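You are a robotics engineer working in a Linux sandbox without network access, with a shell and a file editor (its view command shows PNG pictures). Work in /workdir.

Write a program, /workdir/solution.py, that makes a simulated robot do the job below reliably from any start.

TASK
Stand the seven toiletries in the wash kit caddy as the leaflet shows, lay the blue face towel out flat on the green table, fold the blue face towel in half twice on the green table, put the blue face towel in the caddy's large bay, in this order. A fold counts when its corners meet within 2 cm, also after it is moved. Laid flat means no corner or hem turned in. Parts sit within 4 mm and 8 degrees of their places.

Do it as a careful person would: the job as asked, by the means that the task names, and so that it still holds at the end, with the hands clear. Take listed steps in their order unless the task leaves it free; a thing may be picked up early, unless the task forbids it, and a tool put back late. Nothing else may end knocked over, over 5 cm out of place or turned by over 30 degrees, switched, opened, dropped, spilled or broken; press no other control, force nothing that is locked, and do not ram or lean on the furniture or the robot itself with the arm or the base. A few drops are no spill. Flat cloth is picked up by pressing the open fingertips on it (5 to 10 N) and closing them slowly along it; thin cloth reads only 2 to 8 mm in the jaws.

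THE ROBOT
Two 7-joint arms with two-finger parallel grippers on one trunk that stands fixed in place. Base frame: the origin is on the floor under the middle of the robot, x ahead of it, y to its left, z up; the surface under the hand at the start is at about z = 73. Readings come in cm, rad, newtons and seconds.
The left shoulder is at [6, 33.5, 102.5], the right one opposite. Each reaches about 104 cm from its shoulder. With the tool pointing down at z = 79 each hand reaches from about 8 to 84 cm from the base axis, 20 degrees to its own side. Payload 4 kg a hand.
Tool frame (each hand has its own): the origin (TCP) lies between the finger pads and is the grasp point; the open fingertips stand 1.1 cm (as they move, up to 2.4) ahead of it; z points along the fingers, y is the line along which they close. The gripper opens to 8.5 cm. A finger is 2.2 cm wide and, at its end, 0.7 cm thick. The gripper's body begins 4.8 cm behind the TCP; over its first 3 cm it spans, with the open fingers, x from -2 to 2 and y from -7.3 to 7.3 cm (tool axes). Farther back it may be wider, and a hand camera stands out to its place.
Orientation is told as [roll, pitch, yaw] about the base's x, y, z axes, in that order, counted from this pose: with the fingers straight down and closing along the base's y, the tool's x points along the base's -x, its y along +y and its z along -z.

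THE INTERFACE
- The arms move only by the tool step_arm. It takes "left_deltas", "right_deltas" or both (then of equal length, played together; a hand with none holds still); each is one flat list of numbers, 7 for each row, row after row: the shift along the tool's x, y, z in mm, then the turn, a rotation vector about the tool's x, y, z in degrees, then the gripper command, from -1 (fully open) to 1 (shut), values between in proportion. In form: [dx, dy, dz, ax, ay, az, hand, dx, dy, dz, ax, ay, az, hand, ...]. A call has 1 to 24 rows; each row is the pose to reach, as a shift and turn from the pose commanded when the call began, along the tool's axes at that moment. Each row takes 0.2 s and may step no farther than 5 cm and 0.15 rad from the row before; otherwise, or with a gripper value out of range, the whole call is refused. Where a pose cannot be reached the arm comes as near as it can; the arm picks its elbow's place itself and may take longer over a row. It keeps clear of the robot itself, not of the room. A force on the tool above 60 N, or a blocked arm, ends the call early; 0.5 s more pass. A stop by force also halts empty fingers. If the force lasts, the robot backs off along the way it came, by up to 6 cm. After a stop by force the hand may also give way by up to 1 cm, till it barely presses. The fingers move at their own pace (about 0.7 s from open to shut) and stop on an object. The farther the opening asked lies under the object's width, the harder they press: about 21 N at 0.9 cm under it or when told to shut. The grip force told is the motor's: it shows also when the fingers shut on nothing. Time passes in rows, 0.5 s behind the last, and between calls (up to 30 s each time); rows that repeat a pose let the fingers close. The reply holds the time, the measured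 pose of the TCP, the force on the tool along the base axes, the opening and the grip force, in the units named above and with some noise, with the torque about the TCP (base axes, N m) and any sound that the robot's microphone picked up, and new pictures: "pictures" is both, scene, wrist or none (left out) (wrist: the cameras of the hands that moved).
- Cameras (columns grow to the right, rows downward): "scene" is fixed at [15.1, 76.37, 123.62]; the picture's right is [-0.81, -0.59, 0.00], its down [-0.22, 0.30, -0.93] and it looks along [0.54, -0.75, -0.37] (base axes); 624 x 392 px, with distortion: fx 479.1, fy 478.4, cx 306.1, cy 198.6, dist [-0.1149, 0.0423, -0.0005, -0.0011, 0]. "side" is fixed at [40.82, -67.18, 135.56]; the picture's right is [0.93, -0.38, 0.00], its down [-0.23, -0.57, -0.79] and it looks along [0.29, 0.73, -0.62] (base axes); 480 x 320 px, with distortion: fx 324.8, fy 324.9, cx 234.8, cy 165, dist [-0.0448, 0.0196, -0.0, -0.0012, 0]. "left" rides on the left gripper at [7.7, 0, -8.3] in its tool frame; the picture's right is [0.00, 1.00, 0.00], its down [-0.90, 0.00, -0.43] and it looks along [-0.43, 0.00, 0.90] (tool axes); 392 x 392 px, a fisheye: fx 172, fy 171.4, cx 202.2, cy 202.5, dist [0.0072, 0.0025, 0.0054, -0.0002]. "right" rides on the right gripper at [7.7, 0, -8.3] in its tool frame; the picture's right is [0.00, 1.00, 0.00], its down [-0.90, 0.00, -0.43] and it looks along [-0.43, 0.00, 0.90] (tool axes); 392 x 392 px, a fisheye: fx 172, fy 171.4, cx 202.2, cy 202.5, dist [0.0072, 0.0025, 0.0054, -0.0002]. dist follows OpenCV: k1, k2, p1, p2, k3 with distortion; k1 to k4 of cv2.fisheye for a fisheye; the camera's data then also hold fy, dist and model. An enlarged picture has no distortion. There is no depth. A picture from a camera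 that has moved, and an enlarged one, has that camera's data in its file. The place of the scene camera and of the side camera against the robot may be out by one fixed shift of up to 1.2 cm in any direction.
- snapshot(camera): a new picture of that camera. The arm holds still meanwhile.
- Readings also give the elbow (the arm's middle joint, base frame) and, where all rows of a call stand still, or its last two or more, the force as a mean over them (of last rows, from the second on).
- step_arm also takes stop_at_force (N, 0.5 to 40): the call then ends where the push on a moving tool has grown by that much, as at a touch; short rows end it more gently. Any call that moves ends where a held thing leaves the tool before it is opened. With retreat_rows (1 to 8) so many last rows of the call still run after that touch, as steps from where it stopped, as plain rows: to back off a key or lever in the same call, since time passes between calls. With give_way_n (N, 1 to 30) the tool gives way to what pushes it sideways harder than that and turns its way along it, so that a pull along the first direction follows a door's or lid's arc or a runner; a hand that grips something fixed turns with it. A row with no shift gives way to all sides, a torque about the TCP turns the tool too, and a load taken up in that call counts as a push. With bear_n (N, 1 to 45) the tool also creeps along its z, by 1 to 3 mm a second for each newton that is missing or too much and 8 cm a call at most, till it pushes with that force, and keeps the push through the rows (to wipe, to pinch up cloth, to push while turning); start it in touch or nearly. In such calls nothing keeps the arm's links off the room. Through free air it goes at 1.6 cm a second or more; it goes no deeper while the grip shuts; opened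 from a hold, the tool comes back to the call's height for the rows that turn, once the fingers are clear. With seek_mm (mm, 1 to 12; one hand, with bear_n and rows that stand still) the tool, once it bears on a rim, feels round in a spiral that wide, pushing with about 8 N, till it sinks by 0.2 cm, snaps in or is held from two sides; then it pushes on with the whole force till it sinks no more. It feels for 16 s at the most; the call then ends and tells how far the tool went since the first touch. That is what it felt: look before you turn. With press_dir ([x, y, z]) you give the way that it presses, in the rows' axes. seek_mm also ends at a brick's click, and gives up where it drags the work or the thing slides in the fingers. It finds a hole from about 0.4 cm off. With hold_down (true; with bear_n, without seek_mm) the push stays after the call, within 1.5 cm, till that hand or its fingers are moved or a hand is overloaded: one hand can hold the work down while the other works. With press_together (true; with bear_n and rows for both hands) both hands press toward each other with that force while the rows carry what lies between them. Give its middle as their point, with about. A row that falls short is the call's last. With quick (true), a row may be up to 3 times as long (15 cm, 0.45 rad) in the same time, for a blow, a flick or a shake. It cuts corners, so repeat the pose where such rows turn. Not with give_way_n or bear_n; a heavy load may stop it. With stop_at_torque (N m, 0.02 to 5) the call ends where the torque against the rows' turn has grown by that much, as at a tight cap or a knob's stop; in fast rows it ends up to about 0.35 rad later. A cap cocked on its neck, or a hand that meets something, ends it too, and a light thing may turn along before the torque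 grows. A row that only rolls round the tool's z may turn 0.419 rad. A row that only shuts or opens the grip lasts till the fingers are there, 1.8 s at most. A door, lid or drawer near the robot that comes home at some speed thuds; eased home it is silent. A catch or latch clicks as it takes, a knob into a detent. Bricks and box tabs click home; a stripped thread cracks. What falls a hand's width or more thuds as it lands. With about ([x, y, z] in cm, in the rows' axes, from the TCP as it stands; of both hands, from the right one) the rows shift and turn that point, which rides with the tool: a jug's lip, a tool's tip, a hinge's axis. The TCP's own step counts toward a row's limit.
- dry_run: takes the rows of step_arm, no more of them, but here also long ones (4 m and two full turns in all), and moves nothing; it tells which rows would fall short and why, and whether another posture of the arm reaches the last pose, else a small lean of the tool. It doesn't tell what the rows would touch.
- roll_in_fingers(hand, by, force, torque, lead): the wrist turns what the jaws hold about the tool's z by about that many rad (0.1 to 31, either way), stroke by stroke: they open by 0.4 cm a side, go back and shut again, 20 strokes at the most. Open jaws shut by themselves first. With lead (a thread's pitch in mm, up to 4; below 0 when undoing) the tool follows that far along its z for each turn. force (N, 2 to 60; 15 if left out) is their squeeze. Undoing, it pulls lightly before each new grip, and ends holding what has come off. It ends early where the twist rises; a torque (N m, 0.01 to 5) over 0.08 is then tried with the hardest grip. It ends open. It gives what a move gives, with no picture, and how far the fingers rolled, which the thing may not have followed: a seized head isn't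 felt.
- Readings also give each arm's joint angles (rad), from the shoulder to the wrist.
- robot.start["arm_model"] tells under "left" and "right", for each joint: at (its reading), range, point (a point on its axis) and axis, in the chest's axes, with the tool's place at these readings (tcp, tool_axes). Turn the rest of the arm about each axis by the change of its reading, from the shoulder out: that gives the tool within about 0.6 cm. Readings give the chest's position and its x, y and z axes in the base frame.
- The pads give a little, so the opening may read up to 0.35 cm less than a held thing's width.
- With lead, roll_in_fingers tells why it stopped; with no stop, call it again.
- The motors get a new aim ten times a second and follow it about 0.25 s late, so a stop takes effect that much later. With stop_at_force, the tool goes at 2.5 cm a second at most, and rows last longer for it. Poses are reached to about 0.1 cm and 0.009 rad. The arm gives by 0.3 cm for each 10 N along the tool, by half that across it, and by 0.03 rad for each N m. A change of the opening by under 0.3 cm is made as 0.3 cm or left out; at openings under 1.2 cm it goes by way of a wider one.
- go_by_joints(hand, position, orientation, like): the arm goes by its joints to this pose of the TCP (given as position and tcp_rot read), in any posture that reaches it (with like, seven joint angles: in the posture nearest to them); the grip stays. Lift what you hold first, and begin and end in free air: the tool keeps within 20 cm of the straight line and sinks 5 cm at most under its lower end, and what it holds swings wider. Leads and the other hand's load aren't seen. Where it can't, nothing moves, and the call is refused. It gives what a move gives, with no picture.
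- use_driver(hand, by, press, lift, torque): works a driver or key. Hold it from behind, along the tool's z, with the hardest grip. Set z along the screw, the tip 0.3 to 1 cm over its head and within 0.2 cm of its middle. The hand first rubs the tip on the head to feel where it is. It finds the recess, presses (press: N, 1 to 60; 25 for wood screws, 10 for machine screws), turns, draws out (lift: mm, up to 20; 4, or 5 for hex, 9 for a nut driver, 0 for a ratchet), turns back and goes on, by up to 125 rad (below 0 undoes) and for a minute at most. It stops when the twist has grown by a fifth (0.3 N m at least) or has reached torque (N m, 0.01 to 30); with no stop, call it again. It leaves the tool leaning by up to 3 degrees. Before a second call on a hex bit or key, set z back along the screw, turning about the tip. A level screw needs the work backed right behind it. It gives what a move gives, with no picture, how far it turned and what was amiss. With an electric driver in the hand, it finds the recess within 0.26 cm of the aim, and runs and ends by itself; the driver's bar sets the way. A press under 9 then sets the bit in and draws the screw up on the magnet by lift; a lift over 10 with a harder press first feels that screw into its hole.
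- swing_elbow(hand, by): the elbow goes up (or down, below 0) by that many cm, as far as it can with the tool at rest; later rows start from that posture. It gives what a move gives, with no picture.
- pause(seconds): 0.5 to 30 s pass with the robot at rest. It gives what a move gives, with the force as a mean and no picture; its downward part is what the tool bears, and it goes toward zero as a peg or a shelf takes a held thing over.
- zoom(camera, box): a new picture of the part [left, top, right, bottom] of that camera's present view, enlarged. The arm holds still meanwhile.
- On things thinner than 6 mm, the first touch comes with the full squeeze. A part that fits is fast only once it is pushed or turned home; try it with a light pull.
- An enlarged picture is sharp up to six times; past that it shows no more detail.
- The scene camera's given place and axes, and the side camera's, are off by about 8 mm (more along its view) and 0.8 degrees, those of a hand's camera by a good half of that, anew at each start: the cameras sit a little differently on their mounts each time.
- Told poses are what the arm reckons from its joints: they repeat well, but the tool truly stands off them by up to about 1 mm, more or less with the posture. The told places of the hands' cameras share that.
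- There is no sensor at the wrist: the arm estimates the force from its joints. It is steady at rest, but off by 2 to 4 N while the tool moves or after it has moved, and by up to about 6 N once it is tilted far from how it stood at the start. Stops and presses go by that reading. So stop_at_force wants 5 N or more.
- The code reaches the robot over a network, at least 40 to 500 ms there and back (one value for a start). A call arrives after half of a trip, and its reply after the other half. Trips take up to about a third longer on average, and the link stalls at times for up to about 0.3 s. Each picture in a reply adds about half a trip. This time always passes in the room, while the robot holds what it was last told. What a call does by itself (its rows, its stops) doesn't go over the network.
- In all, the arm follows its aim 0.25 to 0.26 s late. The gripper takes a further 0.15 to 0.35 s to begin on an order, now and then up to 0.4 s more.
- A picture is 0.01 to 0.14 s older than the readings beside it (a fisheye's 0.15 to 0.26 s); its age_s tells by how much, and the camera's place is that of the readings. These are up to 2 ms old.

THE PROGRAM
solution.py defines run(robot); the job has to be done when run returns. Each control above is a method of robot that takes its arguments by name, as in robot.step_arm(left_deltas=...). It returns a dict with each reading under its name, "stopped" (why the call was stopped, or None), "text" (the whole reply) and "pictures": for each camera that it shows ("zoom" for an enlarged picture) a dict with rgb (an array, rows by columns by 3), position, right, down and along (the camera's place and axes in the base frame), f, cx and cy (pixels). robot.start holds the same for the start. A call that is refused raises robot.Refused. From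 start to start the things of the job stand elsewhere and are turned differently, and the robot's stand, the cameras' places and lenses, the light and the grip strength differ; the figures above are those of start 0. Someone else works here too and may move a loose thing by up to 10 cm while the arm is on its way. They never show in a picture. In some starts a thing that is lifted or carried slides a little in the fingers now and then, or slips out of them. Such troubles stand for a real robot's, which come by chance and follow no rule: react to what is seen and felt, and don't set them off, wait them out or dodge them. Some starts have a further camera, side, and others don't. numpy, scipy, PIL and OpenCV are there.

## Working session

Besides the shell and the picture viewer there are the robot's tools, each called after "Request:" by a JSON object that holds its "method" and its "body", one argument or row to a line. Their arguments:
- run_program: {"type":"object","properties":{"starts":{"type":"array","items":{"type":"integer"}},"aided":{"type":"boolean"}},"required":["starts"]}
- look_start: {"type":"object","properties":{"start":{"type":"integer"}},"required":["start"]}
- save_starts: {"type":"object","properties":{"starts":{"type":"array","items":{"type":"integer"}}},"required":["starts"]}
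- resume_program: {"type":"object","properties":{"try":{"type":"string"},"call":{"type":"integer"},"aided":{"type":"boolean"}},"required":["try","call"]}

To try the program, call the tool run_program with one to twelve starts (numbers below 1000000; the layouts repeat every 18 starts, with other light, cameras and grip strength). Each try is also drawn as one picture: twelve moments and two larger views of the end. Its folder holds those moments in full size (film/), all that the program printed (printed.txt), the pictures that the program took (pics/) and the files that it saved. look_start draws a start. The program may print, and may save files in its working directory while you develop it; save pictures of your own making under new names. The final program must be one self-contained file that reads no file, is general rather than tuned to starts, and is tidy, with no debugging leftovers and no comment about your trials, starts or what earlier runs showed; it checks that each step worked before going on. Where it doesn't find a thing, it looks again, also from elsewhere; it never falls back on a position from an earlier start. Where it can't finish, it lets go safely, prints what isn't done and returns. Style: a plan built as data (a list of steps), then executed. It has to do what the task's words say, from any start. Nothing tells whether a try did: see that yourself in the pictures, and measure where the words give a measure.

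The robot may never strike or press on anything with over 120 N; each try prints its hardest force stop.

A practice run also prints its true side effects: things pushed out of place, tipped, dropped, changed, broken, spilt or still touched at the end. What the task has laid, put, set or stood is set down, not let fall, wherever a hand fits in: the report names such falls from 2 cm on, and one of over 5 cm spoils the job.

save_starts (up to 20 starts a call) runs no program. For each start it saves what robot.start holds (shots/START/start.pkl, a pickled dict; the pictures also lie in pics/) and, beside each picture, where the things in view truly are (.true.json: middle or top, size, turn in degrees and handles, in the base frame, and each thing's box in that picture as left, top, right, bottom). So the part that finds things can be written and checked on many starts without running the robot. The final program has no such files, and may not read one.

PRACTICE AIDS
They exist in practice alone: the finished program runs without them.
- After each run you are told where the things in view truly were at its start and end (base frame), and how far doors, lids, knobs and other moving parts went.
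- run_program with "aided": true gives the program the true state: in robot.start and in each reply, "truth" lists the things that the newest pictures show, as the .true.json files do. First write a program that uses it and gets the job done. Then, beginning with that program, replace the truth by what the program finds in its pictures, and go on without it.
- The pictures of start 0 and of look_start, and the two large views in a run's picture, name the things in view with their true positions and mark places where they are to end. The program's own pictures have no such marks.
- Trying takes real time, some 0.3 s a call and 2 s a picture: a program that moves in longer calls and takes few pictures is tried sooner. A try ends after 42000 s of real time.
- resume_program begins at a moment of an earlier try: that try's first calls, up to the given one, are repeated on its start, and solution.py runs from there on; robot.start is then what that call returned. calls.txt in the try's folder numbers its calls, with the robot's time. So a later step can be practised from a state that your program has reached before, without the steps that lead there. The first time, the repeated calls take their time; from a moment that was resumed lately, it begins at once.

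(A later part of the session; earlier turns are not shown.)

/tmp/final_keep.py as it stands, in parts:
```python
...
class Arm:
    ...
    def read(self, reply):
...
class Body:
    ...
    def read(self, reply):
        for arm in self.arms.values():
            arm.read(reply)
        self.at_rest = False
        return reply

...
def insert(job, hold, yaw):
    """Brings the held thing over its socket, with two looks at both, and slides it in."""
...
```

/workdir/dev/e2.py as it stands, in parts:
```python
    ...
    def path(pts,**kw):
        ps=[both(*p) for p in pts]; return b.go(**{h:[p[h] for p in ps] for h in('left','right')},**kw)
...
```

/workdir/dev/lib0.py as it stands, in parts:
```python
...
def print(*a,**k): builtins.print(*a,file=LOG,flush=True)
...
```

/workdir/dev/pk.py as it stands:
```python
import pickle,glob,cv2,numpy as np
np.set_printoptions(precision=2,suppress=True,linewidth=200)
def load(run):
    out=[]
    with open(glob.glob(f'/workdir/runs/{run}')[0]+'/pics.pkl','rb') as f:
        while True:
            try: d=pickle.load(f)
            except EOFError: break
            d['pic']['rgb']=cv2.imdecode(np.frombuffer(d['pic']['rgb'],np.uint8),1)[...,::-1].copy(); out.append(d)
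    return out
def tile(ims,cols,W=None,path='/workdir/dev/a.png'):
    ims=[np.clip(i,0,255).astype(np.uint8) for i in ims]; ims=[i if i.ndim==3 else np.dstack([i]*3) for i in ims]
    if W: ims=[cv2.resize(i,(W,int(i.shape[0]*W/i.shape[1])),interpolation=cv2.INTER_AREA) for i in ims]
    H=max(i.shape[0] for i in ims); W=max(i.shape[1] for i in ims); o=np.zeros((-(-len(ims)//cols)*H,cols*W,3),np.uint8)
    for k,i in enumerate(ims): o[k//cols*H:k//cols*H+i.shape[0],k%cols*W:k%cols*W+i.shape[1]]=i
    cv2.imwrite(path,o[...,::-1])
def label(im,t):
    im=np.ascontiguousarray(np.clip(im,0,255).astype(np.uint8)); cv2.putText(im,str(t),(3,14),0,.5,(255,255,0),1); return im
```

```bash
cd /workdir && sed -n 318,465p dev/p4_*.py; cat dev/dbg.py
```

```text
            break
        job.body.follow({"right": pose}, rows=2)


def take(job, thing, pose, width):
    """Lowers the open fingers round a thing and shuts them just enough to hold it."""
    body, arm = job.body, job.right
    body.follow({"right": pose}, step=0.5, stop_at_force=10)
    if body.miss("right", pose) > 0.6:
        thing.blocked.append(pose[5])
        raise Trouble(f"the fingers did not get round the {thing.name}")
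    settle(job, pose, 0.06)
    body.grip(["right"], width - 0.6, rows=3)
    if thing.has_fallen() and arm.opening < width - 0.4 and width > thing.size[1]:
        width = thing.size[1]
        body.grip(["right"], width - 0.6, rows=3)
    job.hold = Hold(job, thing, max(width, arm.opening))
    if not width - 0.4 < arm.opening < thing.size[0 if thing.has_fallen() or width > thing.size[1] else 1] + 0.3:
        job.hold.release()
        raise Trouble(f"the {thing.name} is not in the fingers")
    return job.hold


def slid(points, slides):
    """Points in the tool's axes after slides along the pads: each a shift in x and z and a turn about y."""
    turns = turned(np.multiply.outer(slides[..., 2], [0.0, 1.0, 0.0]))
    return points @ np.swapaxes(turns, -1, -2) + (slides[..., :2] @ np.eye(3)[[0, 2]])[..., None, :]


class Hold:
    """A toiletry in the right hand: its foot and axes in the tool's axes, and the print on its face."""

    def __init__(self, job, thing, width):
        self.job, self.arm, self.thing, self.width = job, job.right, thing, width
        self.taken_at, self.face, self.pattern = self.arm.pose, None, None
        self.note()

    def note(self):
        self.foot = (self.thing.foot - self.arm.pose[:3]) @ self.arm.axes
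        self.axes = self.arm.axes.T @ self.thing.axes

    def study(self):
        """Measures how a standing thing sits in the fingers."""
        view = self.picture()
        if self.in_sight(view):
            self.thing.foot = fit_gripped(self.thing, view)
        self.note()
        self.face = (self.face_in(view) - self.arm.pose[:3]) @ self.arm.axes
        log('gripped',self.foot,self.in_sight(view))  #DBG
        self.check(view)

    def picture(self, also=()):
        hull = self.thing.hull()
        return self.job.body.look("right", [*(hull + (hull - hull.mean(0)) * 0.25), *also])

    def face_in(self, view):
        thing = self.thing
        return thing.face((view.place - thing.foot) @ thing.axes) @ thing.axes.T + thing.foot

    def in_sight(self, view):
        nearer = [hull for hull in self.job.others(self.thing)
                  if (hull.mean(0) - self.thing.foot) @ self.arm.axes[:, 0] > 1]
        return view.hides(nearer, self.face_in(view)).mean() < 0.15

    def carry_along(self):
        """Brings the thing's noted place up to date with the hand's; returns the height of its lowest point."""
        thing = self.thing
        thing.foot, thing.axes = self.arm.pose[:3] + self.arm.axes @ self.foot, self.arm.axes @ self.axes
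        thing.likely, thing.patches = [], [thing.middle()[:2]]
        if self.arm.opening < self.width - 0.4:
            raise Trouble(f"the {thing.name} slipped out of the fingers")
        return thing.hull()[:, 2].min()

    def check(self, view):
        """Notes how far the thing has slid along the pads: by its print, or on a box's plain side by its edges."""
        if not self.in_sight(view):
            return
        if self.width < self.thing.size[0] - 0.3:
            slide = self.slide_of_edges(view)
        elif self.pattern is None:
            self.pattern = print_of(view, self.face @ self.arm.axes.T + self.arm.pose[:3])
            return
        else:
            slide = self.slide_of_print(view)
        self.foot, self.face = slid(self.foot[None], slide)[0], slid(self.face, slide)
        self.axes = turned([0.0, slide[2], 0.0]) @ self.axes
        self.carry_along()
        if slide.any(): log('SLID',self.foot)  #DBG

    def slide_of_edges(self, view):
        thing, drops = self.thing, np.arange(-0.3, 3.0, 0.03)
        outline = placed(thing.outline((view.place - thing.foot) @ thing.axes), thing.foot, thing.axes)
        scores = sharpness(view, outline, outline[:, 0] - drops[:, None, None] * UP)
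        log('edges',drops[np.argmax(scores - 0.02 * drops)],round(scores.max(),2))  #DBG
        return np.append(-drops[np.argmax(scores - 0.02 * drops)] * self.arm.axes[2, [0, 2]], 0.0)

    def slide_of_print(self, view):
        def seen(points):
            return print_of(view, points @ self.arm.axes.T + self.arm.pose[:3])

        best = np.array([0.0, 1.3, 0.0])
        for steps, counts, skip in (((0.12, 0.1, 0.03), (9, 20, 5), 4), ((0.04, 0.04, 0.008), (4, 4, 4), 2),
                                    ((0.015, 0.015, 0.003), (3, 3, 3), 2)):
            slides, pattern = best + lattice(steps, counts), unit(self.pattern[::skip])
            scores = seen(slid(self.face[::skip], slides)) @ pattern
            best = slides[np.argmax(scores - np.abs(slides) @ [0.08, 0.05, 0.8])]
        log('slide',best*[1,1,57.3],round(scores.max(),2),round(seen(self.face[::skip]) @ pattern,2))  #DBG
        return best * (scores.max() > max(0.5, seen(self.face[::skip]) @ pattern + 0.2))

    def pose_to(self, foot, axes, near_yaw):
        """The tool's pose that gives the thing this foot and these axes."""
        tool = axes @ self.axes.T
        return pose_of(foot - tool @ self.foot, tool, near_yaw)

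    def pose_for(self, foot, yaw):
        """The tool's pose that stands the thing upright at a place, with the fingers closing as at this yaw."""
        up = self.axes[:, 2]
        across = unit(np.array([0.0, 1.0, 0.0]) - up[1] * up)
        upright = np.array([np.cross(across, up), across, up]) @ self.axes
        return self.pose_to(foot, turned([0.0, 0.0, yaw]) @ upright, yaw)

    def move(self, poses, step=2.0):
        stopped = self.job.body.follow({"right": poses}, step=step)
        drop_now(self)  #DBG
        self.carry_along()
        if stopped or self.job.body.miss("right", np.atleast_2d(poses)[-1]) > 1.0:
            raise Trouble(stopped or f"the {self.thing.name} could not be carried")

    def lower(self, z, step, force):
        """Lowers the thing to a height, or till it bears on something; returns the height that it came to."""
        self.job.body.follow({"right": raised(self.arm.pose, z - self.carry_along())}, step=step, stop_at_force=force)
        return self.carry_along()

    def carry(self, goal, least=RIM + 3.0):
        """Carries the thing, no higher than is needed, to above a pose of the tool."""
        def at_height(pose, z):
            return raised(pose, z - pose[2] - (hull @ axes_of(pose)[2]).min())

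        low, others = self.carry_along(), self.job.others(self.thing)
        here, hull = self.arm.pose[:2], (self.thing.hull() - self.arm.pose[:3]) @ self.arm.axes
        parts = gripper_parts(self.width) + [(hull[:, 0].min(), hull[:, 0].max(), self.width / 2, -hull[:, 2].max())]
        detours = sorted(((here + goal[:2]) / 2 + shift for shift in lattice((4.0, 4.0), (4, 4))),
                         key=lambda via: np.linalg.norm(via - here) + np.linalg.norm(via - goal[:2]))
        nearest = np.minimum(np.minimum(here, goal[:2]) - [0.1, 2.0], [max(goal[0] - 9.0, 35.0), np.inf])
        detours = [via for via in detours if (via > nearest).all() and via[0] < max(here[0], goal[0]) + 4]
        for z in np.maximum(least, TABLE + np.array([0.0, 8.6, 10.2, 12.0])):
            start, end = at_height(self.arm.pose, max(z, low)), at_height(goal, z)
            need = 0.8 * min(1.2, room_for([start, end], parts, others))


# ================= development wrapper =================
import builtins as _b, pickle as _pk, time as _tm, traceback as _tb, sys as _sys, os as _os
np.set_printoptions(precision=2, suppress=True, linewidth=220)
_LOG = open('log.txt', 'w'); TRUTH = {}; _PICS = []; _T0 = _tm.time(); _ST = {'t': 0, 'n': 0}
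def log(*a): _b.print(*a, file=_LOG, flush=True)
def _stack():
    return '<'.join(f.name for f in _tb.extract_stack()[::-1] if f.filename.endswith('solution.py') and f.name not in ('<genexpr>','look','view_from','stand_in_caddy','_stack','call','play','follow','move','run','_run','_wrapped','<lambda>'))[:60]
class _Proxy:
    def __init__(s, r):
        s._r = r; s.Refused = r.Refused; s.start = dict(r.start); s._note(r.start, 'start')
        if 'arm_model' not in s.start: log('no arm model in start')
    def _note(s, r, name):
        for t in r.get('truth') or []: TRUTH[t['name']] = t
        if 't' in r: _ST['t'] = r['t']
        if 'left_position' in r: _ST['read'] = {k: v for k, v in r.items() if k.startswith(('left_', 'right_'))}
        for c, p in (r.get('pictures') or {}).items():
            q = dict(p); q['rgb'] = cv2.imencode('.png', p['rgb'][..., ::-1])[1].tobytes()
            with open('pics.pkl', 'ab') as f: _pk.dump(dict(n=_ST['n'], t=_ST['t'], cam=_ST.get('cam', c) if c == 'zoom' else c, kind=c, by=_stack(), pic=q, truth=dict(TRUTH), read=_ST.get('read'), err={k: v.copy() for k, v in _ST.get('err', {}).items()}), f)
    def __getattr__(s, name):
        def call(**k):
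            _ST['n'] += 1; _ST['cam'] = k.get('camera')
            try: r = getattr(s._r, name)(**k)
            except s._r.Refused as e:
                _ST['n'] -= 1; log(f'  REFUSED {name} {_stack()}: {e}'); raise
            s._note(r, name); o = ''
            hs = [h for h in HANDS if h + '_deltas' in k or k.get('hand') == h]
            for h in hs:
                if h + '_position' in r: o += f" {h[0].upper()}{np.array(r[h+'_position'])}{np.degrees(r[h+'_tcp_rot']).round().astype(int)} F{np.round(r[h+'_contact_force']).astype(int)} w{r[h+'_grip_width']} g{r[h+'_grip_force']:.0f} q{np.round(r[h+'_joint angles'],1)}"
            if name != 'pause': log(f"#{_ST['n']} {_ST['t']:.0f}s {name[:4]} {_stack()}{o}" + (f" STOP {r['stopped'][:90]}" if r.get('stopped') else '') + ''.join(f' SOUND {v}' for kk, v in r.items() if 'sound' in kk or 'heard' in kk))
            return r
        return call
_init = Body.__init__
def _binit(s, r): _init(s, r); _ST['err'] = s.camera_error
Body.__init__ = _binit
def print(*a):
    log('PRINT', *a)
    if 'done' in a[0]: _b.print(*a)
_run = run
def run(robot):
    try: _run(_Proxy(robot))
    except Exception: log(_tb.format_exc()); _b.print("X")
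    log('wall', round(_tm.time() - _T0), 'sim', _ST['t'], 'cpu', round(_tm.process_time()))
import re as _re
_m = _re.search(r'start(\d+)', _os.getcwd() + ' '.join(_sys.argv)); _K = int(_m[1]) if _m else _os.getpid()
log('cwd', _os.getcwd(), _K)
def V(name, default):
    v = globals().get('VARIANTS', {}).get(name)
    if v is None: return default
    x = v[0][(_K // v[1]) % len(v[0])]; log('VARIANT', name, x); return x
def _C():
    t = TRUTH.get('blue face towel'); return None if t is None else np.array(t['own_corners'])
def towel_log(job, tag=None):
    if tag == 'hang':
        job.body.robot.snapshot(camera='scene')
    c = _C()
    if c is None: return
    t = TRUTH['blue face towel']
    log('TOWEL', tag or '', _stack().split('<')[1 if tag else 2][:11], 'c2', c[2], 'd0', c[0]-c[2], 'd1', c[1]-c[2], 'd3', c[3]-c[2], 'top', t['top_z'], 'open', t['lies_open'], 'quad', (np.array(t['corners'])-c[2])[:,:2].ravel(), 'hands', *(np.array(_ST['read'][h+'_position'])-c[2] for h in HANDS), '|')
    if not tag: log('SEEN', (job.towel.corners - c[2, :2]).ravel(), 'sides', job.towel.sides, 'area', round(job.towel.area))
    if tag == 'bay': log('BAYPOS', job.caddy.own(c).ravel() - np.tile(BAY_MIDDLE, 4))
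def true_ends(ends):
    c = _C()
    if c is None: return ends
    e = {h: np.linalg.norm(c[:, :2] - p, axis=1) for h, p in ends.items()}
    log('ENDS', {h: (int(v.argmin()), round(float(v.min()), 2)) for h, v in e.items()})
    if globals().get('FALLBACK') and (max(v.min() for v in e.values()) > 1.5 or (e['left'].argmin() - e['right'].argmin()) % 2 == 0):
        log('FALLBACK'); return {'right': c[2, :2], 'left': c[3, :2]}
    return ends
def corner_log(i, found, old):
    c = _C()
    if c is not None: log('CORNER', i, 'moved', found - old, 'err', found - c[i, :2], found - c[3 - i, :2])
def lying_log(thing):
    t = TRUTH.get(thing.name)
    if t: log('LYING', thing.name, 'err', thing.middle() - t['centre'], 'at', np.array(t['centre']), 'yaw', round(np.degrees(angle_of(thing.axes[:, 2]))), {k: v for k, v in t.items() if k in ('yaw', 'tilt')})
if 'drop_now' not in globals():
    def drop_now(hold): pass
```

```bash
cd /workdir && ls runs | grep 026; cat > dev/t39.py <<'EOF'
import sys; sys.path.insert(0,'/workdir/dev')
from pk import *
P=load('026_*322*')
print(P[0].keys())
sel=[d for d in P if 'corner_views' in d['by'] and '_exp3' in d['by']]
print(len(P),len(sel), sel[0]['by'] if sel else set(str(d['by']) for d in P))
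tile([label(d['pic']['rgb'],i) for i,d in enumerate(sel[:6])],3,520)
EOF
python3 dev/t39.py
```

```text
026_start301
026_start304
026_start313
026_start317
026_start322
026_start327
026_start335
026_start345
026_start347
026_start348
026_start349
026_start350
dict_keys(['n', 't', 'cam', 'kind', 'by', 'pic', 'truth', 'read', 'err'])
118 17 _note<corner_views<_exp3<attempt<execute
```

View /workdir/dev/a.png

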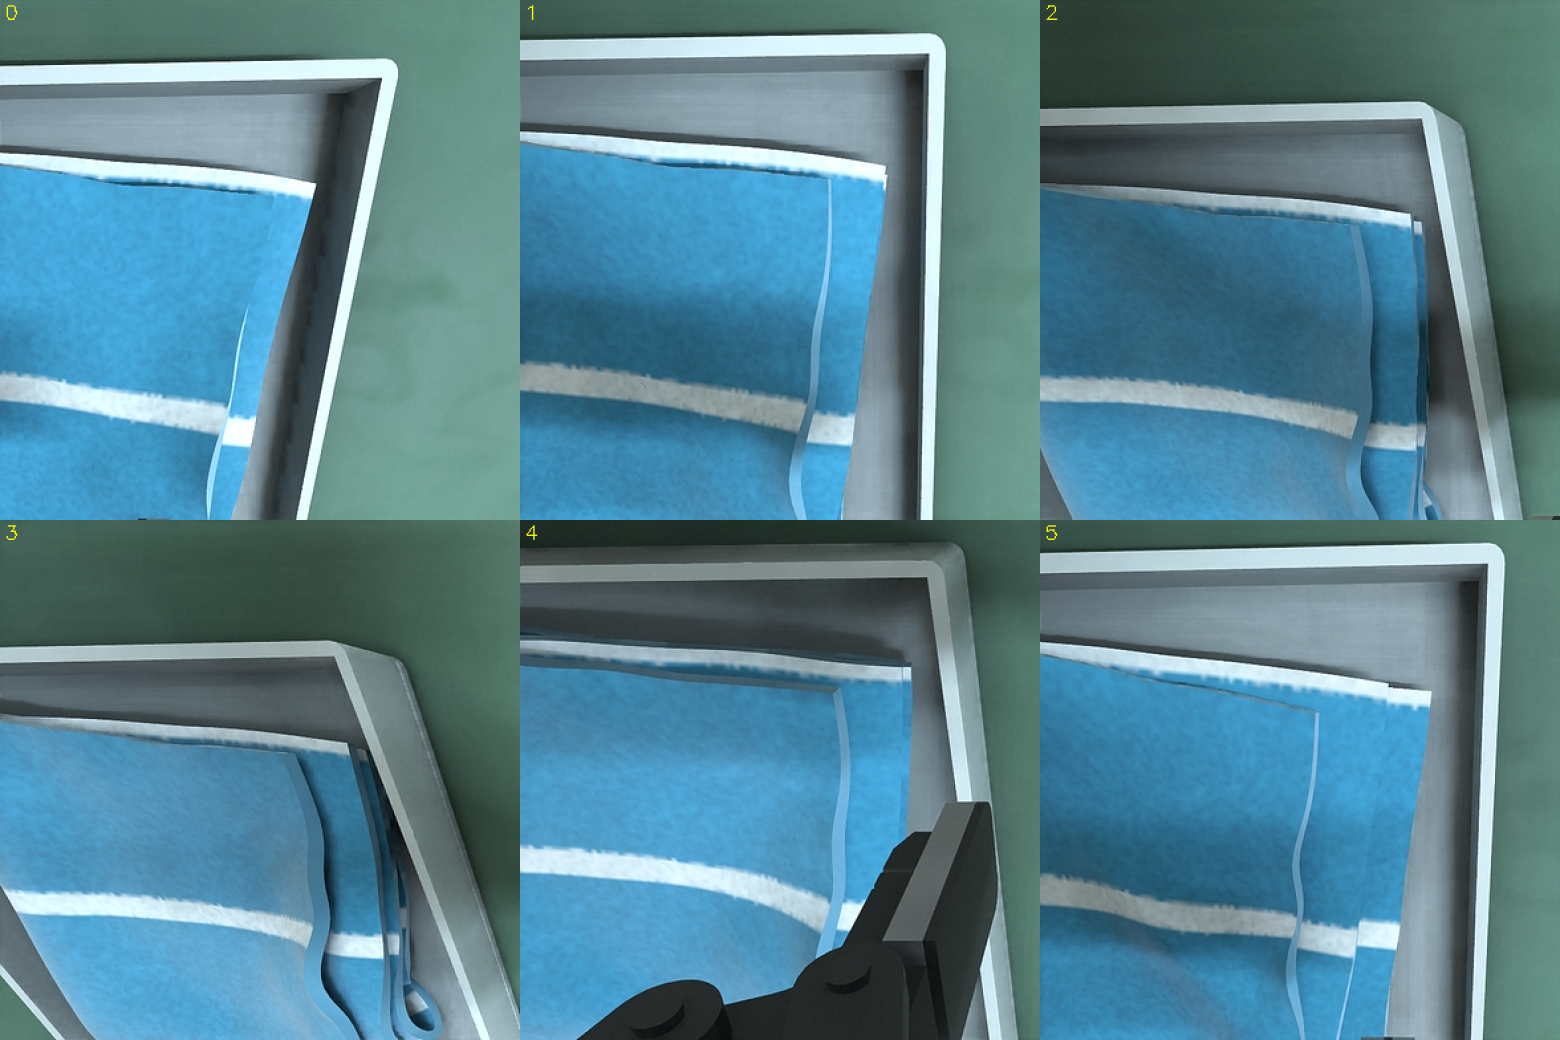

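```bash
cd /workdir && for d in runs/026_*; do echo $d; grep -h '^SQ' $d/log.txt | grep -v stroke | cut -c1-150; done
```

```text
runs/026_start301
SQ F1 s0.3 c2 [69.7 -1.3 73.3] c3 [69.4 27.3 73.3] L [ 0.3 -0.5  1. ] R [ 0.  -0.1  1.3] 75.0
SQ F2 [69.6 -2.  73.3] [ 0.1 -0.1  0.7] [ 0.  -0.1  1.5] [-0.1  1.   2.5] max 1.12 76.2
SQ F2 after [68.9 -4.7 73.3] [ 0.1 -0.1  0.7] [ 0.1 -0.1  1.4] [0.1 0.9 2.4] max 1.0 75.9
SQ BAY [ 68.5 -24.6  73.7] [ 0.1 -0.7  0.4] [ 0.2 -0.7  1. ] [0.4 0.6 2.5] max 1.33 76.9
SQ BAY at(-5, 4.5) [ 68.5 -24.5  73.7] [0.  0.6 0.6] [0.2 0.8 1.3] [0.3 2.1 2.4] max 2.12 76.9
SQ BAY at(-5, 4.5) [ 68.5 -24.6  73.7] [ 0.2 -0.2  0.5] [ 0.3 -0.2  1.1] [0.7 0.9 2.4] max 1.21 76.7
SQ BAY at(-5, 4.5) [ 68.2 -24.6  73.7] [-0.2  0.1  0.6] [-1.  -0.3  1.2] [-0.8  0.8  2.5] max 1.13 76.9
SQ BAY at(-5, 4.5) [ 68.4 -24.6  73.7] [ 0.2 -0.1  0.5] [ 0.2 -0.2  1.1] [1.  1.2 2.4] max 1.61 76.9
runs/026_start304
SQ F1 s0.3 c2 [ 75.3 -10.7  73.3] c3 [75.7 17.6 73.7] L [ 0.2 -0.5  1.2] R [-0.1 -0.4  1.4] 75.0
SQ F2 [ 75.3 -11.1  73.3] [ 0.1 -0.4  0.6] [ 0.2 -0.8  1.2] [0.2 0.4 1.9] max 1.2 75.9
SQ F2 after [ 74.1 -12.8  73.3] [ 0.  -0.4  0.6] [ 0.1 -0.8  1.2] [0.2 0.4 1.9] max 1.2 75.9
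SQ BAY [ 74.2 -33.9  73.7] [0.4 0.4 0.5] [ 0.5 -0.1  1. ] [0.6 1.1 2.3] max 1.25 77.5
SQ BAY at(-5, 4.5) [ 74.2 -33.6  73.7] [0.7 1.6 0.6] [0.5 1.3 1.1] [0.4 2.4 2.4] max 2.43 76.9
SQ BAY at(-5, 4.5) [ 74.2 -33.7  73.7] [0.4 0.4 0.5] [-0.1 -0.4  0.9] [0.4 1.  2. ] max 1.49 77.1
SQ BAY at(-5, 4.5) [ 74.  -33.6  73.7] [-0.7  0.1  0.6] [-1.3 -0.5  1. ] [-0.9  0.8  2.1] max 1.39 77.6
SQ BAY at(-5, 4.5) [ 74.1 -33.7  73.7] [ 0.1 -0.1  0.5] [ 0.5 -0.2  1.1] [1.2 1.4 2. ] max 1.86 77.2
runs/026_start313
SQ F1 s0.6 c2 [65.2 -6.7 73.3] c3 [66.5 21.7 73.3] L [ 0.3 -1.   1.3] R [-0.1 -0.6  0.8] 74.8
SQ F1 after c2 [65.6 -6.1 73.3] c3 [66.  22.6 73.3] L [ 0.5 -0.9  1.2] R [-0.1 -0.6  0.8] 74.7
SQ F2 [65.8 -5.9 73.3] [-0.1 -0.6  0.6] [ 0.  -0.6  1.2] [-0.4  0.   2.3] max 0.72 76.3
SQ F2 after [66.1 -6.7 73.3] [-0.1 -0.5  0.6] [ 0.  -0.6  1.1] [-0.4  0.   2.3] max 0.72 76.2
SQ BAY [ 64.8 -29.4  73.7] [-0.4 -0.7  0.3] [-0.1 -0.3  1. ] [-0.1  0.6  2.2] max 1.33 77.6
SQ BAY at(-5, 4.5) [ 64.8 -29.2  73.7] [-0.4 -0.1  0.6] [-0.2  1.   1.3] [-0.3  2.2  2.2] max 2.3 77.0
SQ BAY at(-5, 4.5) [ 64.8 -29.4  73.7] [-0.2 -0.2  0.5] [-0.2  0.1  1.2] [0.  0.9 2.4] max 1.12 77.0
SQ BAY at(-5, 4.5) [ 64.7 -29.4  73.7] [-1.1 -0.2  0.5] [-1.3  0.   1.2] [-1.5  0.9  2.2] max 1.75 77.2
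SQ BAY at(-5, 4.5) [ 64.8 -29.4  73.7] [-0.2 -0.3  0.5] [0.1 0.2 1.1] [0.5 1.3 2.2] max 1.75 76.9
runs/026_start317
SQ F1 s0.6 c2 [ 75.9 -11.3  73.3] c3 [76.4 17.1 73.7] L [ 0.8 -1.   0.8] R [-0.1 -0.7  1.5] 74.9
SQ F1 after c2 [ 76.2 -10.6  73.3] c3 [75.1 18.  73.7] L [ 1.  -1.   0.6] R [-0.1 -0.7  1.5] 74.8
SQ F2 [ 76.3 -10.7  73.3] [ 0.1 -0.7  0.5] [ 0.2 -1.3  1.1] [-0.5 -0.5  1.8] max 1.32 76.0
SQ BAY [ 71.6 -35.4  73.7] [-0.3 -0.6  0.4] [ 0.1 -0.5  1. ] [0.  0.7 1.9] max 1.33 77.3
SQ BAY at(-2.5, 6) [ 71.6 -34.9  73.7] [0.  0.2 0.6] [0.5 0.7 1.1] [0.4 2.1 2. ] max 2.14 77.2
SQ BAY at(-2.5, 6) [ 71.6 -35.   73.7] [-0.6 -1.   0.1] [-0.1 -1.1  0.7] [-0.2  0.   1.7] max 1.17 77.2
SQ BAY at(-2.5, 6) [ 71.6 -35.   73.7] [-0.8 -1.1  0.1] [-0.3 -1.   0.8] [-0.8  0.5  1.9] max 1.6 77.3
SQ BAY at(-2.5, 6) [ 71.7 -35.   73.7] [-0.6 -1.2  0. ] [ 0.1 -1.1  0.8] [0.4 0.2 1.7] max 1.72 77.0
runs/026_start322
SQ F1 s0.3 c2 [ 75.9 -11.   73.3] c3 [76.4 17.5 73.3] L [ 0.9 -0.7  1.2] R [-0.1 -0.4  1.3] 74.8
SQ F2 [ 76.  -10.7  73.3] [ 0.1 -0.5  0.6] [ 0.  -1.4  1.2] [-0.5 -0.2  2.1] max 1.4 76.1
SQ BAY [ 74.8 -33.9  73.7] [ 0.1 -0.4  0.5] [ 0.3 -0.3  1.1] [0.  1.1 2. ] max 1.5 77.4
SQ BAY at(-5, 4.5) [ 74.8 -33.9  73.7] [ 0.  -0.1  0.6] [0.2 1.1 1.3] [-0.5  2.9  2. ] max 3.04 76.9
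SQ BAY at(-5, 4.5) [ 74.8 -34.   73.7] [ 0.1 -0.5  0.5] [ 0.  -0.3  1.1] [-0.2  1.1  2.1] max 1.63 77.1
SQ BAY at(-5, 4.5) [ 74.8 -34.   73.7] [-0.3 -0.5  0.4] [-0.5 -0.4  1. ] [-1.5  1.1  2.1] max 2.0 77.3
SQ BAY at(-5, 4.5) [ 74.9 -34.   73.7] [ 0.5 -0.5  0.4] [ 0.8 -0.2  1. ] [0.3 1.3 2.1] max 1.81 76.8
runs/026_start327
SQ F1 s0.3 c2 [ 71.  -12.8  73.3] c3 [70.9 15.6 73.3] L [ 0.5 -0.4  0.9] R [-0.2 -0.4  1.5] 74.8
SQ F2 [ 71.1 -12.6  73.3] [-0.1 -0.4  0.6] [ 0.  -1.3  1.5] [-0.2  0.   2.2] max 1.32 76.3
SQ BAY [ 69.  -36.3  73.7] [-0.2 -0.7  0.4] [-0.4 -1.5  0.8] [-0.2  0.   2.2] max 1.55 77.5
SQ BAY at(-3, 3) [ 69.  -35.9  73.7] [-0.1 -0.2  0.5] [-0.1 -0.4  1.2] [-0.1  1.1  2.1] max 1.5 76.8
SQ BAY at(-3, 3) [ 69.1 -36.3  73.7] [-0.4 -1.   0.3] [-0.6 -2.1  0.5] [-0.3 -0.8  2.2] max 2.18 76.9
SQ BAY at(-3, 3) [ 69.  -36.4  73.7] [-1.7 -0.9  0.3] [-2.1 -2.1  0.5] [-2.2 -0.8  2.1] max 2.97 77.4
SQ BAY at(-3, 3) [ 69.1 -36.4  73.7] [-0.4 -0.8  0.3] [-0.6 -2.   0.5] [-0.4 -0.6  2.1] max 2.09 76.5
runs/026_start335
SQ F1 s0.6 c2 [ 76.1 -12.3  73.3] c3 [75.6 16.1 73.4] L [ 0.8 -0.8  1.2] R [-0.2 -0.8  1.3] 74.9
SQ F1 after c2 [ 76.3 -11.9  73.3] c3 [74.4 16.6 73.5] L [ 0.9 -0.8  0.9] R [-0.2 -0.8  1.3] 74.8
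SQ F2 [ 76.3 -12.2  73.3] [-0.1 -0.7  0.5] [ 0.3 -1.6  1. ] [-0.5 -0.3  2. ] max 1.63 76.1
SQ BAY [ 71.6 -34.9  73.7] [-0.2 -0.7  0.3] [ 0.2 -1.3  0.6] [-0.1  0.   2.1] max 1.33 77.4
SQ BAY at(-2.5, 6) [ 71.7 -34.7  73.7] [0.  0.  0.6] [0.8 0.1 1. ] [0.3 1.8 2. ] max 1.82 77.0
SQ BAY at(-2.5, 6) [ 71.7 -34.8  73.7] [-0.6 -1.1  0. ] [-0.3 -1.8  0.3] [-0.2 -0.5  1.9] max 1.82 77.2
SQ BAY at(-2.5, 6) [ 71.7 -34.8  73.7] [-1.1 -1.   0. ] [-0.9 -1.7  0.3] [-1.  -0.3  2.1] max 1.92 77.1
SQ BAY at(-2.5, 6) [ 71.8 -34.7  73.7] [-0.6 -1.2  0. ] [-0.3 -1.9  0.3] [ 0.  -0.6  1.8] max 1.92 77.1
runs/026_start345
SQ F1 s1.3 c2 [ 71.5 -13.3  73.3] c3 [71.3 15.  73.3] L [ 0.7 -1.6  0.8] R [-0.5 -1.1  0.5] 74.8
SQ F1 after c2 [ 72.1 -11.5  73.3] c3 [69.9 17.1 73.3] L [ 0.9 -1.5  0.8] R [-0.4 -1.1  0.5] 74.7
SQ F2 [ 72.2 -11.8  73.3] [-0.4 -1.1  0.4] [ 0.  -0.5  1.6] [-0.6 -0.5  2.1] max 1.17 76.2
SQ F2 after [ 73.  -11.4  73.3] [-0.4 -1.1  0.4] [ 0.  -0.5  1.5] [-0.6 -0.5  2.1] max 1.17 76.0
SQ BAY [ 69.4 -36.7  73.7] [-0.9 -1.4  0. ] [-0.2 -0.8  1.1] [-0.6 -0.5  1.9] max 1.66 77.4
SQ BAY at(-3, 3) [ 69.5 -36.6  73.7] [-0.7 -0.7  0.3] [-0.3  0.2  1.3] [-0.5  0.7  1.9] max 1.41 77.4
SQ BAY at(-3, 3) [ 69.5 -36.9  73.7] [-1.  -1.7  0. ] [-0.5 -1.5  1. ] [-0.4 -1.1  2.1] max 1.97 77.4
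SQ BAY at(-3, 3) [ 69.5 -36.9  73.7] [-1.9 -1.7  0. ] [-1.6 -1.6  1. ] [-2.  -1.3  1.9] max 2.55 77.5
SQ BAY at(-3, 3) [ 69.7 -36.8  73.7] [-1.  -1.8  0. ] [-0.3 -1.5  1. ] [-0.3 -1.3  1.9] max 2.06 77.0
runs/026_start347
SQ F1 s0.6 c2 [ 69.3 -12.8  73.3] c3 [68.9 15.6 74. ] L [ 1.3 -1.2  0.5] R [-0.2 -0.8  1.4] 74.9
SQ F1 after c2 [ 70.  -11.3  73.3] c3 [66.5 16.9 74.1] L [ 1.6 -1.   0.2] R [-0.1 -0.8  1.4] 74.9
SQ F2 [ 69.9 -11.   73.3] [ 0.1 -0.8  0.7] [ 0.2 -0.4  1.5] [-1.  -0.4  2. ] max 1.2 76.0
SQ F2 after [ 71.5 -10.9  73.3] [ 0.1 -0.7  0.7] [ 0.2 -0.4  1.4] [-0.9 -0.3  1.9] max 1.1 75.9
SQ BAY [ 69.2 -33.4  73.7] [-0.4 -1.3  0.1] [-0.1 -0.9  0.9] [-0.9 -0.5  1.6] max 1.36 77.3
SQ BAY at(-2.5, 6) [ 69.3 -33.3  73.7] [-0.1 -0.6  0.5] [0.3 0.9 1.3] [-0.5  1.6  2. ] max 2.24 77.0
SQ BAY at(-2.5, 6) [ 69.3 -33.4  73.7] [-0.3 -1.2  0.1] [-0.2 -0.9  0.9] [-1.  -0.6  1.6] max 1.24 76.9
SQ BAY at(-2.5, 6) [ 69.2 -33.4  73.7] [-0.6 -1.3  0.1] [-0.6 -0.9  0.9] [-1.8 -0.6  1.6] max 1.9 77.0
SQ BAY at(-2.5, 6) [ 69.4 -33.4  73.7] [-0.3 -1.3  0.1] [-0.1 -0.9  0.9] [-0.2 -0.4  1.7] max 1.33 76.7
runs/026_start348
SQ F1 s1.3 c2 [ 77.6 -16.2  73.3] c3 [75.2 12.2 73.9] L [ 1.8 -1.6  0.5] R [-0.8 -1.6  0.3] 74.9
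SQ F1 after c2 [ 78.9 -16.   73.3] c3 [75.  12.3 74. ] L [ 1.9 -1.6  0.4] R [-0.6 -1.5  0.2] 75.0
SQ F1 after c2 [ 79.5 -14.2  73.3] c3 [72.4 13.6 73.9] L [ 2.2 -1.4  0.2] R [-0.5 -1.7  0.2] 74.9
SQ F2 [ 79.8 -16.6  73.3] [-0.5 -1.7  0.1] [0.5 0.3 1.5] [-1.4 -0.2  2. ] max 2.24 76.4
SQ F2 after [ 80.1 -16.8  73.3] [ 0.  -1.4  0.6] [1.7 0.3 3.7] [ 0.1 -0.1  3.8] max 2.4 77.1
SQ BAY [ 73.7 -38.   73.7] [-0.4 -1.7  0.2] [1.4 0.3 0.9] [0.  0.3 2.1] max 2.69 78.0
SQ BAY at(-3, 3) [ 73.6 -37.9  73.7] [ 0.2 -0.8  0.5] [1.7 1.7 0.9] [0.3 2.1 1.9] max 2.92 77.8
SQ BAY at(-3, 3) [ 73.9 -38.1  73.7] [ 0.  -1.5  0.4] [1.5 0.3 0.9] [0.2 0.3 2.1] max 2.34 77.6
SQ BAY at(-3, 3) [ 73.  -38.2  73.7] [-0.1 -1.5  0.4] [1.  0.3 1.2] [-0.4  0.4  2.1] max 2.11 77.8
SQ BAY at(-3, 3) [ 73.5 -38.2  73.7] [ 0.  -1.6  0.5] [1.7 0.3 0.9] [1.4 0.7 2. ] max 2.69 77.2
runs/026_start349
SQ F1 s1.3 c2 [68.   6.9 73.3] c3 [68.4 35.4 73.3] L [ 1.1 -2.   1.2] R [ 0.  -1.1  1.1] 75.0
SQ F1 after c2 [69.   9.  73.3] c3 [66.5 37.6 73.3] L [ 1.4 -1.9  1. ] R [ 0.  -1.1  1.1] 74.8
SQ F2 [69.   9.  73.3] [ 0.2 -1.2  0.6] [-0.1 -1.   1.4] [-1.  -1.2  2.3] max 1.56 76.2
SQ F2 after [70.8 11.1 73.3] [ 0.2 -1.1  0.6] [ 0.  -1.   1.4] [-0.9 -1.2  2.4] max 1.5 76.0
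SQ BAY [ 65.  -28.2  73.7] [ 0.1 -0.4  0.5] [ 0.  -0.6  1. ] [-0.6 -0.5  2.4] max 0.78 77.3
SQ BAY at(-5, 4.5) [ 65.1 -28.1  73.7] [0.2 0.3 0.5] [-0.1  0.2  1.2] [-1.3  0.4  2.1] max 1.5 77.0
SQ BAY at(-5, 4.5) [ 65.1 -28.2  73.7] [-0.1 -1.   0.3] [-0.3 -1.2  0.9] [-0.8 -1.1  2.2] max 1.36 77.1
SQ BAY at(-5, 4.5) [ 65.1 -28.3  73.7] [-0.9 -0.9  0.3] [-1.8 -1.2  1. ] [-2.6 -1.2  2.1] max 2.86 77.3
SQ BAY at(-5, 4.5) [ 65.1 -28.2  73.7] [-0.3 -1.1  0.2] [-0.5 -1.2  0.9] [-0.7 -0.8  2.2] max 1.3 77.1
runs/026_start350
SQ F1 s1.3 c2 [ 73.4 -10.4  73.3] c3 [71.8 17.5 73.9] L [ 1.5 -1.3  0.1] R [-0.4 -1.8  1. ] 74.9
SQ F1 after c2 [ 73.8 -10.4  73.3] c3 [71.8 17.6 73.9] L [ 1.5 -1.3  0.1] R [-0.4 -1.7  0.7] 74.9
SQ F1 after c2 [74.3 -9.  73.3] c3 [69.1 18.9 73.9] L [ 1.8 -1.1  0.1] R [-0.2 -1.6  0.8] 74.8
SQ F2 [74.3 -8.5 73.3] [-0.2 -1.7  0.6] [ 0.1 -0.8  1.5] [-1.1 -0.5  1.9] max 1.71 76.7
SQ F2 after [76.2 -8.1 73.3] [-0.1 -1.6  0.6] [ 0.2 -0.8  1.5] [-1.  -0.5  1.9] max 1.6 76.5
SQ BAY [ 69.  -34.1  73.7] [-0.8 -1.1  0.2] [ 0.  -0.3  1.2] [-0.6  0.6  1.9] max 1.71 77.8
SQ BAY at(-2.5, 6) [ 69.  -34.   73.7] [-0.4 -0.3  0.6] [0.3 1.3 1.4] [-0.5  2.4  2. ] max 2.7 77.4
SQ BAY at(-2.5, 6) [ 69.  -34.1  73.7] [-0.4 -0.6  0.5] [-0.3  0.   1.3] [-0.7  0.7  1.9] max 1.33 77.5
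SQ BAY at(-2.5, 6) [ 68.9 -34.2  73.7] [-0.6 -0.5  0.5] [-0.7  0.   1.3] [-1.5  1.   1.9] max 1.8 77.6
SQ BAY at(-2.5, 6) [ 69.  -34.2  73.7] [-0.7 -0.5  0.5] [-0.1  0.   1.3] [-0.2  1.   1.9] max 1.58 77.3
```

```bash
cd /workdir; cat > dev/t40.py <<'EOF'
import glob,re,numpy as np
np.set_printoptions(precision=2,suppress=True,linewidth=200)
def arrs(l): return [np.array(x.split(),float) for x in re.findall(r'\[([^\]]*)\]',l)]
for d in sorted(glob.glob('runs/019_*')+glob.glob('runs/024_*')+glob.glob('runs/026_*')):
    L=open(d+'/log.txt').read().split('\n')
    i=[k for k,l in enumerate(L) if l.startswith('TOWEL hang fold_across') or l.startswith('TOWEL hang fold_acr')]
    if not i: print(d,'none'); continue
    i=i[-1]; h=arrs(L[i]); co=[l for l in L[:i] if l.startswith('CORNER')][-1]; g=[l for l in L[:i] if l.startswith('GRIPS')][-1]
    b=arrs([l for l in L[:i] if l.startswith('TOWEL')][-1]); a=arrs([l for l in L[i+1:] if l.startswith('TOWEL')][0]); c=arrs(co)
    print(d[5:8],d[-3:],g[6:],'F1 L y %.1f R y %.1f'%(b[1][1]-b[3][1],b[2][1]),'c2 mv %.1f %.1f'%(h[0][1]-b[0][1],a[0][1]-h[0][1]),'meas mv %.1f err %.1f'%(c[0][1],c[1][1]),'hand %.1f'%h[5][1],'hang c0',h[1][1:],'c3',h[3][1:],'end c0 %.1f c3 %.1f'%(a[1][1],a[3][1]),'c0-hand %.1f'%(a[1][1]+a[0][1]-h[5][1]-h[0][1]))
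EOF
python3 dev/t40.py
```

```text
019 282 [0.76] F1 L y -1.1 R y -0.7 c2 mv 0.2 -0.3 meas mv 0.2 err -1.2 hand 3.2 hang c0 [2.3 5.8] c3 [6.5 2.7] end c0 -0.9 c3 -0.4 c0-hand -4.4
019 283 [0.79] F1 L y -0.9 R y -0.9 c2 mv 0.3 -0.2 meas mv 0.1 err -1.4 hand 2.8 hang c0 [0.7 4.4] c3 [5.  2.9] end c0 -0.9 c3 -0.6 c0-hand -3.9
019 284 [0.65] F1 L y -1.0 R y -0.5 c2 mv -0.2 -0.2 meas mv -0.0 err -1.5 hand 3.6 hang c0 [1.8 6.2] c3 [6.1 2.7] end c0 -1.5 c3 -1.0 c0-hand -5.3
019 285 [0.65] F1 L y -0.8 R y -0.8 c2 mv 0.3 -0.2 meas mv -0.1 err -1.4 hand 3.0 hang c0 [2.5 5.8] c3 [6.2 2.5] end c0 -1.5 c3 -0.6 c0-hand -4.7
019 286 [0.72] F1 L y -1.2 R y -0.5 c2 mv 0.1 -0.1 meas mv 0.1 err -1.2 hand 3.3 hang c0 [1.8 5.6] c3 [6.1 2.8] end c0 -1.2 c3 -0.3 c0-hand -4.6
019 287 [0.72] F1 L y -0.8 R y -0.5 c2 mv 0.2 -0.1 meas mv -0.1 err -1.0 hand 2.4 hang c0 [2.6 5.7] c3 [6.2 2.6] end c0 -1.5 c3 -0.7 c0-hand -4.0
019 288 [0.85] F1 L y -1.0 R y -0.7 c2 mv 0.1 -0.4 meas mv 0.2 err -1.3 hand 3.0 hang c0 [2.3 5.8] c3 [5.3 4.3] end c0 -1.2 c3 -0.1 c0-hand -4.6
019 289 [0.71] F1 L y -0.6 R y -0.3 c2 mv 0.2 0.0 meas mv 0.1 err -1.0 hand 3.3 hang c0 [1.6 5.1] c3 [6.2 2.9] end c0 -1.4 c3 -0.3 c0-hand -4.7
019 290 [0.67] F1 L y -1.3 R y -0.3 c2 mv 0.5 -0.1 meas mv 0.4 err -0.9 hand 3.2 hang c0 [1.5 4.8] c3 [5.5 2.5] end c0 -0.8 c3 -0.5 c0-hand -4.1
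019 291 [0.73] F1 L y -0.6 R y -0.8 c2 mv 0.1 -0.1 meas mv 0.1 err -1.4 hand 3.5 hang c0 [1.8 5.8] c3 [5.2 2.5] end c0 -1.9 c3 -0.8 c0-hand -5.5
019 292 [0.73] F1 L y -0.9 R y -0.7 c2 mv -0.1 -0.3 meas mv 0.0 err -1.3 hand 3.4 hang c0 [1.7 5.7] c3 [5.5 2.3] end c0 -1.4 c3 -0.6 c0-hand -5.1
019 293 [0.67] F1 L y -0.8 R y -0.3 c2 mv -0.1 -0.3 meas mv -0.2 err -1.1 hand 3.3 hang c0 [2.1 4.9] c3 [6.3 2.9] end c0 -0.4 c3 0.2 c0-hand -4.0
024 324 [0.68] F1 L y -1.2 R y -0.5 c2 mv 0.2 -0.2 meas mv -0.1 err -1.3 hand 2.9 hang c0 [1.9 6. ] c3 [5.3 2.7] end c0 -1.2 c3 -0.9 c0-hand -4.3
024 325 [0.72] F1 L y -0.7 R y -0.5 c2 mv 0.4 -0.4 meas mv 0.1 err -1.2 hand 3.1 hang c0 [1.3 4.9] c3 [5.4 2.6] end c0 -0.9 c3 0.1 c0-hand -4.4
024 326 [0.68] F1 L y -0.7 R y -0.6 c2 mv 0.4 -0.3 meas mv 0.2 err -1.3 hand 3.4 hang c0 [1.2 5. ] c3 [5.2 2.6] end c0 -1.3 c3 0.0 c0-hand -5.0
024 327 [0.85] F1 L y -0.5 R y -0.7 c2 mv -0.7 -0.5 meas mv -0.2 err -1.4 hand 3.0 hang c0 [3.7 5.2] c3 [6.4 2.4] end c0 -1.2 c3 -0.1 c0-hand -4.7
024 328 [0.7] F1 L y -0.8 R y -0.6 c2 mv 0.1 -0.2 meas mv -0.0 err -1.3 hand 3.5 hang c0 [2.3 5.6] c3 [5.9 3.8] end c0 -1.5 c3 -0.3 c0-hand -5.2
024 329 [0.75] F1 L y -0.7 R y -1.0 c2 mv 0.2 -0.3 meas mv 0.0 err -1.4 hand 2.6 hang c0 [1.4 4.8] c3 [2.5 5.1] end c0 -0.8 c3 -0.2 c0-hand -3.7
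024 330 [0.72] F1 L y -1.0 R y -0.8 c2 mv 0.1 -0.2 meas mv 0.2 err -1.3 hand 3.5 hang c0 [2.9 5.7] c3 [6.4 2.8] end c0 -1.1 c3 -0.7 c0-hand -4.8
024 331 [0.75] F1 L y -0.9 R y -0.2 c2 mv 0.5 -0.1 meas mv 0.2 err -0.8 hand 3.3 hang c0 [1.8 4.9] c3 [6.4 2.6] end c0 -1.0 c3 -0.1 c0-hand -4.4
024 332 [0.76] F1 L y -0.9 R y -0.7 c2 mv 0.1 0.0 meas mv 0.2 err -1.3 hand 3.3 hang c0 [1.8 5.3] c3 [4.4 5.3] end c0 -1.1 c3 -0.1 c0-hand -4.4
024 333 [0.66] F1 L y -0.8 R y -0.7 c2 mv 0.2 -0.1 meas mv 0.3 err -1.2 hand 3.3 hang c0 [1.5 5. ] c3 [6.4 2.6] end c0 -1.3 c3 -0.3 c0-hand -4.7
024 334 [0.77] F1 L y -0.7 R y -0.6 c2 mv 0.2 -0.4 meas mv -0.0 err -1.2 hand 3.0 hang c0 [1.5 4.8] c3 [5.4 2.6] end c0 -1.0 c3 -0.3 c0-hand -4.4
024 335 [0.65] F1 L y -0.9 R y -0.8 c2 mv 0.0 -0.3 meas mv -0.3 err -1.4 hand 4.0 hang c0 [2.3 5.2] c3 [4.5 4.8] end c0 -0.6 c3 0.7 c0-hand -4.8
026 301 [1.07] F1 L y -0.5 R y -0.1 c2 mv -0.2 -0.5 meas mv -0.1 err -0.6 hand 3.5 hang c0 [3.3 5.2] c3 [6.8 2.9] end c0 -0.1 c3 1.0 c0-hand -4.1
026 304 [0.92] F1 L y -0.5 R y -0.4 c2 mv -0.1 -0.3 meas mv -0.0 err -1.0 hand 3.8 hang c0 [3.7 5.8] c3 [7.2 3.3] end c0 -0.8 c3 0.4 c0-hand -4.8
026 313 [0.93] F1 L y -0.9 R y -0.6 c2 mv 0.5 -0.3 meas mv 0.3 err -1.1 hand 3.2 hang c0 [2.9 5.4] c3 [6.4 2.3] end c0 -0.6 c3 0.0 c0-hand -4.2
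026 317 [0.79] F1 L y -1.0 R y -0.7 c2 mv 0.3 -0.4 meas mv 0.1 err -1.5 hand 2.9 hang c0 [2.3 5.8] c3 [5.5 4.6] end c0 -1.3 c3 -0.5 c0-hand -4.6
026 322 [0.8] F1 L y -0.7 R y -0.4 c2 mv 0.4 -0.1 meas mv 0.3 err -1.1 hand 3.5 hang c0 [2.4 5.7] c3 [5.7 2.5] end c0 -1.4 c3 -0.2 c0-hand -5.0
026 327 [0.64] F1 L y -0.4 R y -0.4 c2 mv 0.4 -0.2 meas mv 0.1 err -1.0 hand 3.4 hang c0 [3.  5.5] c3 [6.6 2.2] end c0 -1.3 c3 0.0 c0-hand -4.8
026 335 [0.72] F1 L y -0.8 R y -0.8 c2 mv 0.3 -0.6 meas mv -0.1 err -1.4 hand 3.0 hang c0 [3.2 6. ] c3 [5.2 4.6] end c0 -1.6 c3 -0.3 c0-hand -5.2
026 345 [0.76] F1 L y -1.5 R y -1.1 c2 mv 0.4 -0.7 meas mv 0.0 err -1.6 hand 2.4 hang c0 [1.2 4.4] c3 [5.  2.6] end c0 -0.5 c3 -0.5 c0-hand -3.6
026 347 [0.71] F1 L y -1.0 R y -0.8 c2 mv 0.3 0.0 meas mv 0.3 err -1.4 hand 2.4 hang c0 [1.2 4.2] c3 [4.9 4.1] end c0 -0.4 c3 -0.4 c0-hand -2.8
026 348 [0.71] F1 L y -1.4 R y -1.7 c2 mv 0.0 -2.4 meas mv 0.1 err -2.1 hand 2.2 hang c0 [2.1 5.1] c3 [2.9 4.7] end c0 0.3 c3 -0.2 c0-hand -4.3
026 349 [0.69] F1 L y -1.9 R y -1.1 c2 mv 0.4 -0.4 meas mv 0.2 err -1.7 hand 1.9 hang c0 [0.  3.8] c3 [4.4 2.3] end c0 -1.0 c3 -1.2 c0-hand -3.3
026 350 [0.63] F1 L y -1.1 R y -1.6 c2 mv 0.6 -0.1 meas mv 0.3 err -2.0 hand 1.7 hang c0 [0.9 4.1] c3 [3.4 4.2] end c0 -0.8 c3 -0.5 c0-hand -2.6
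```

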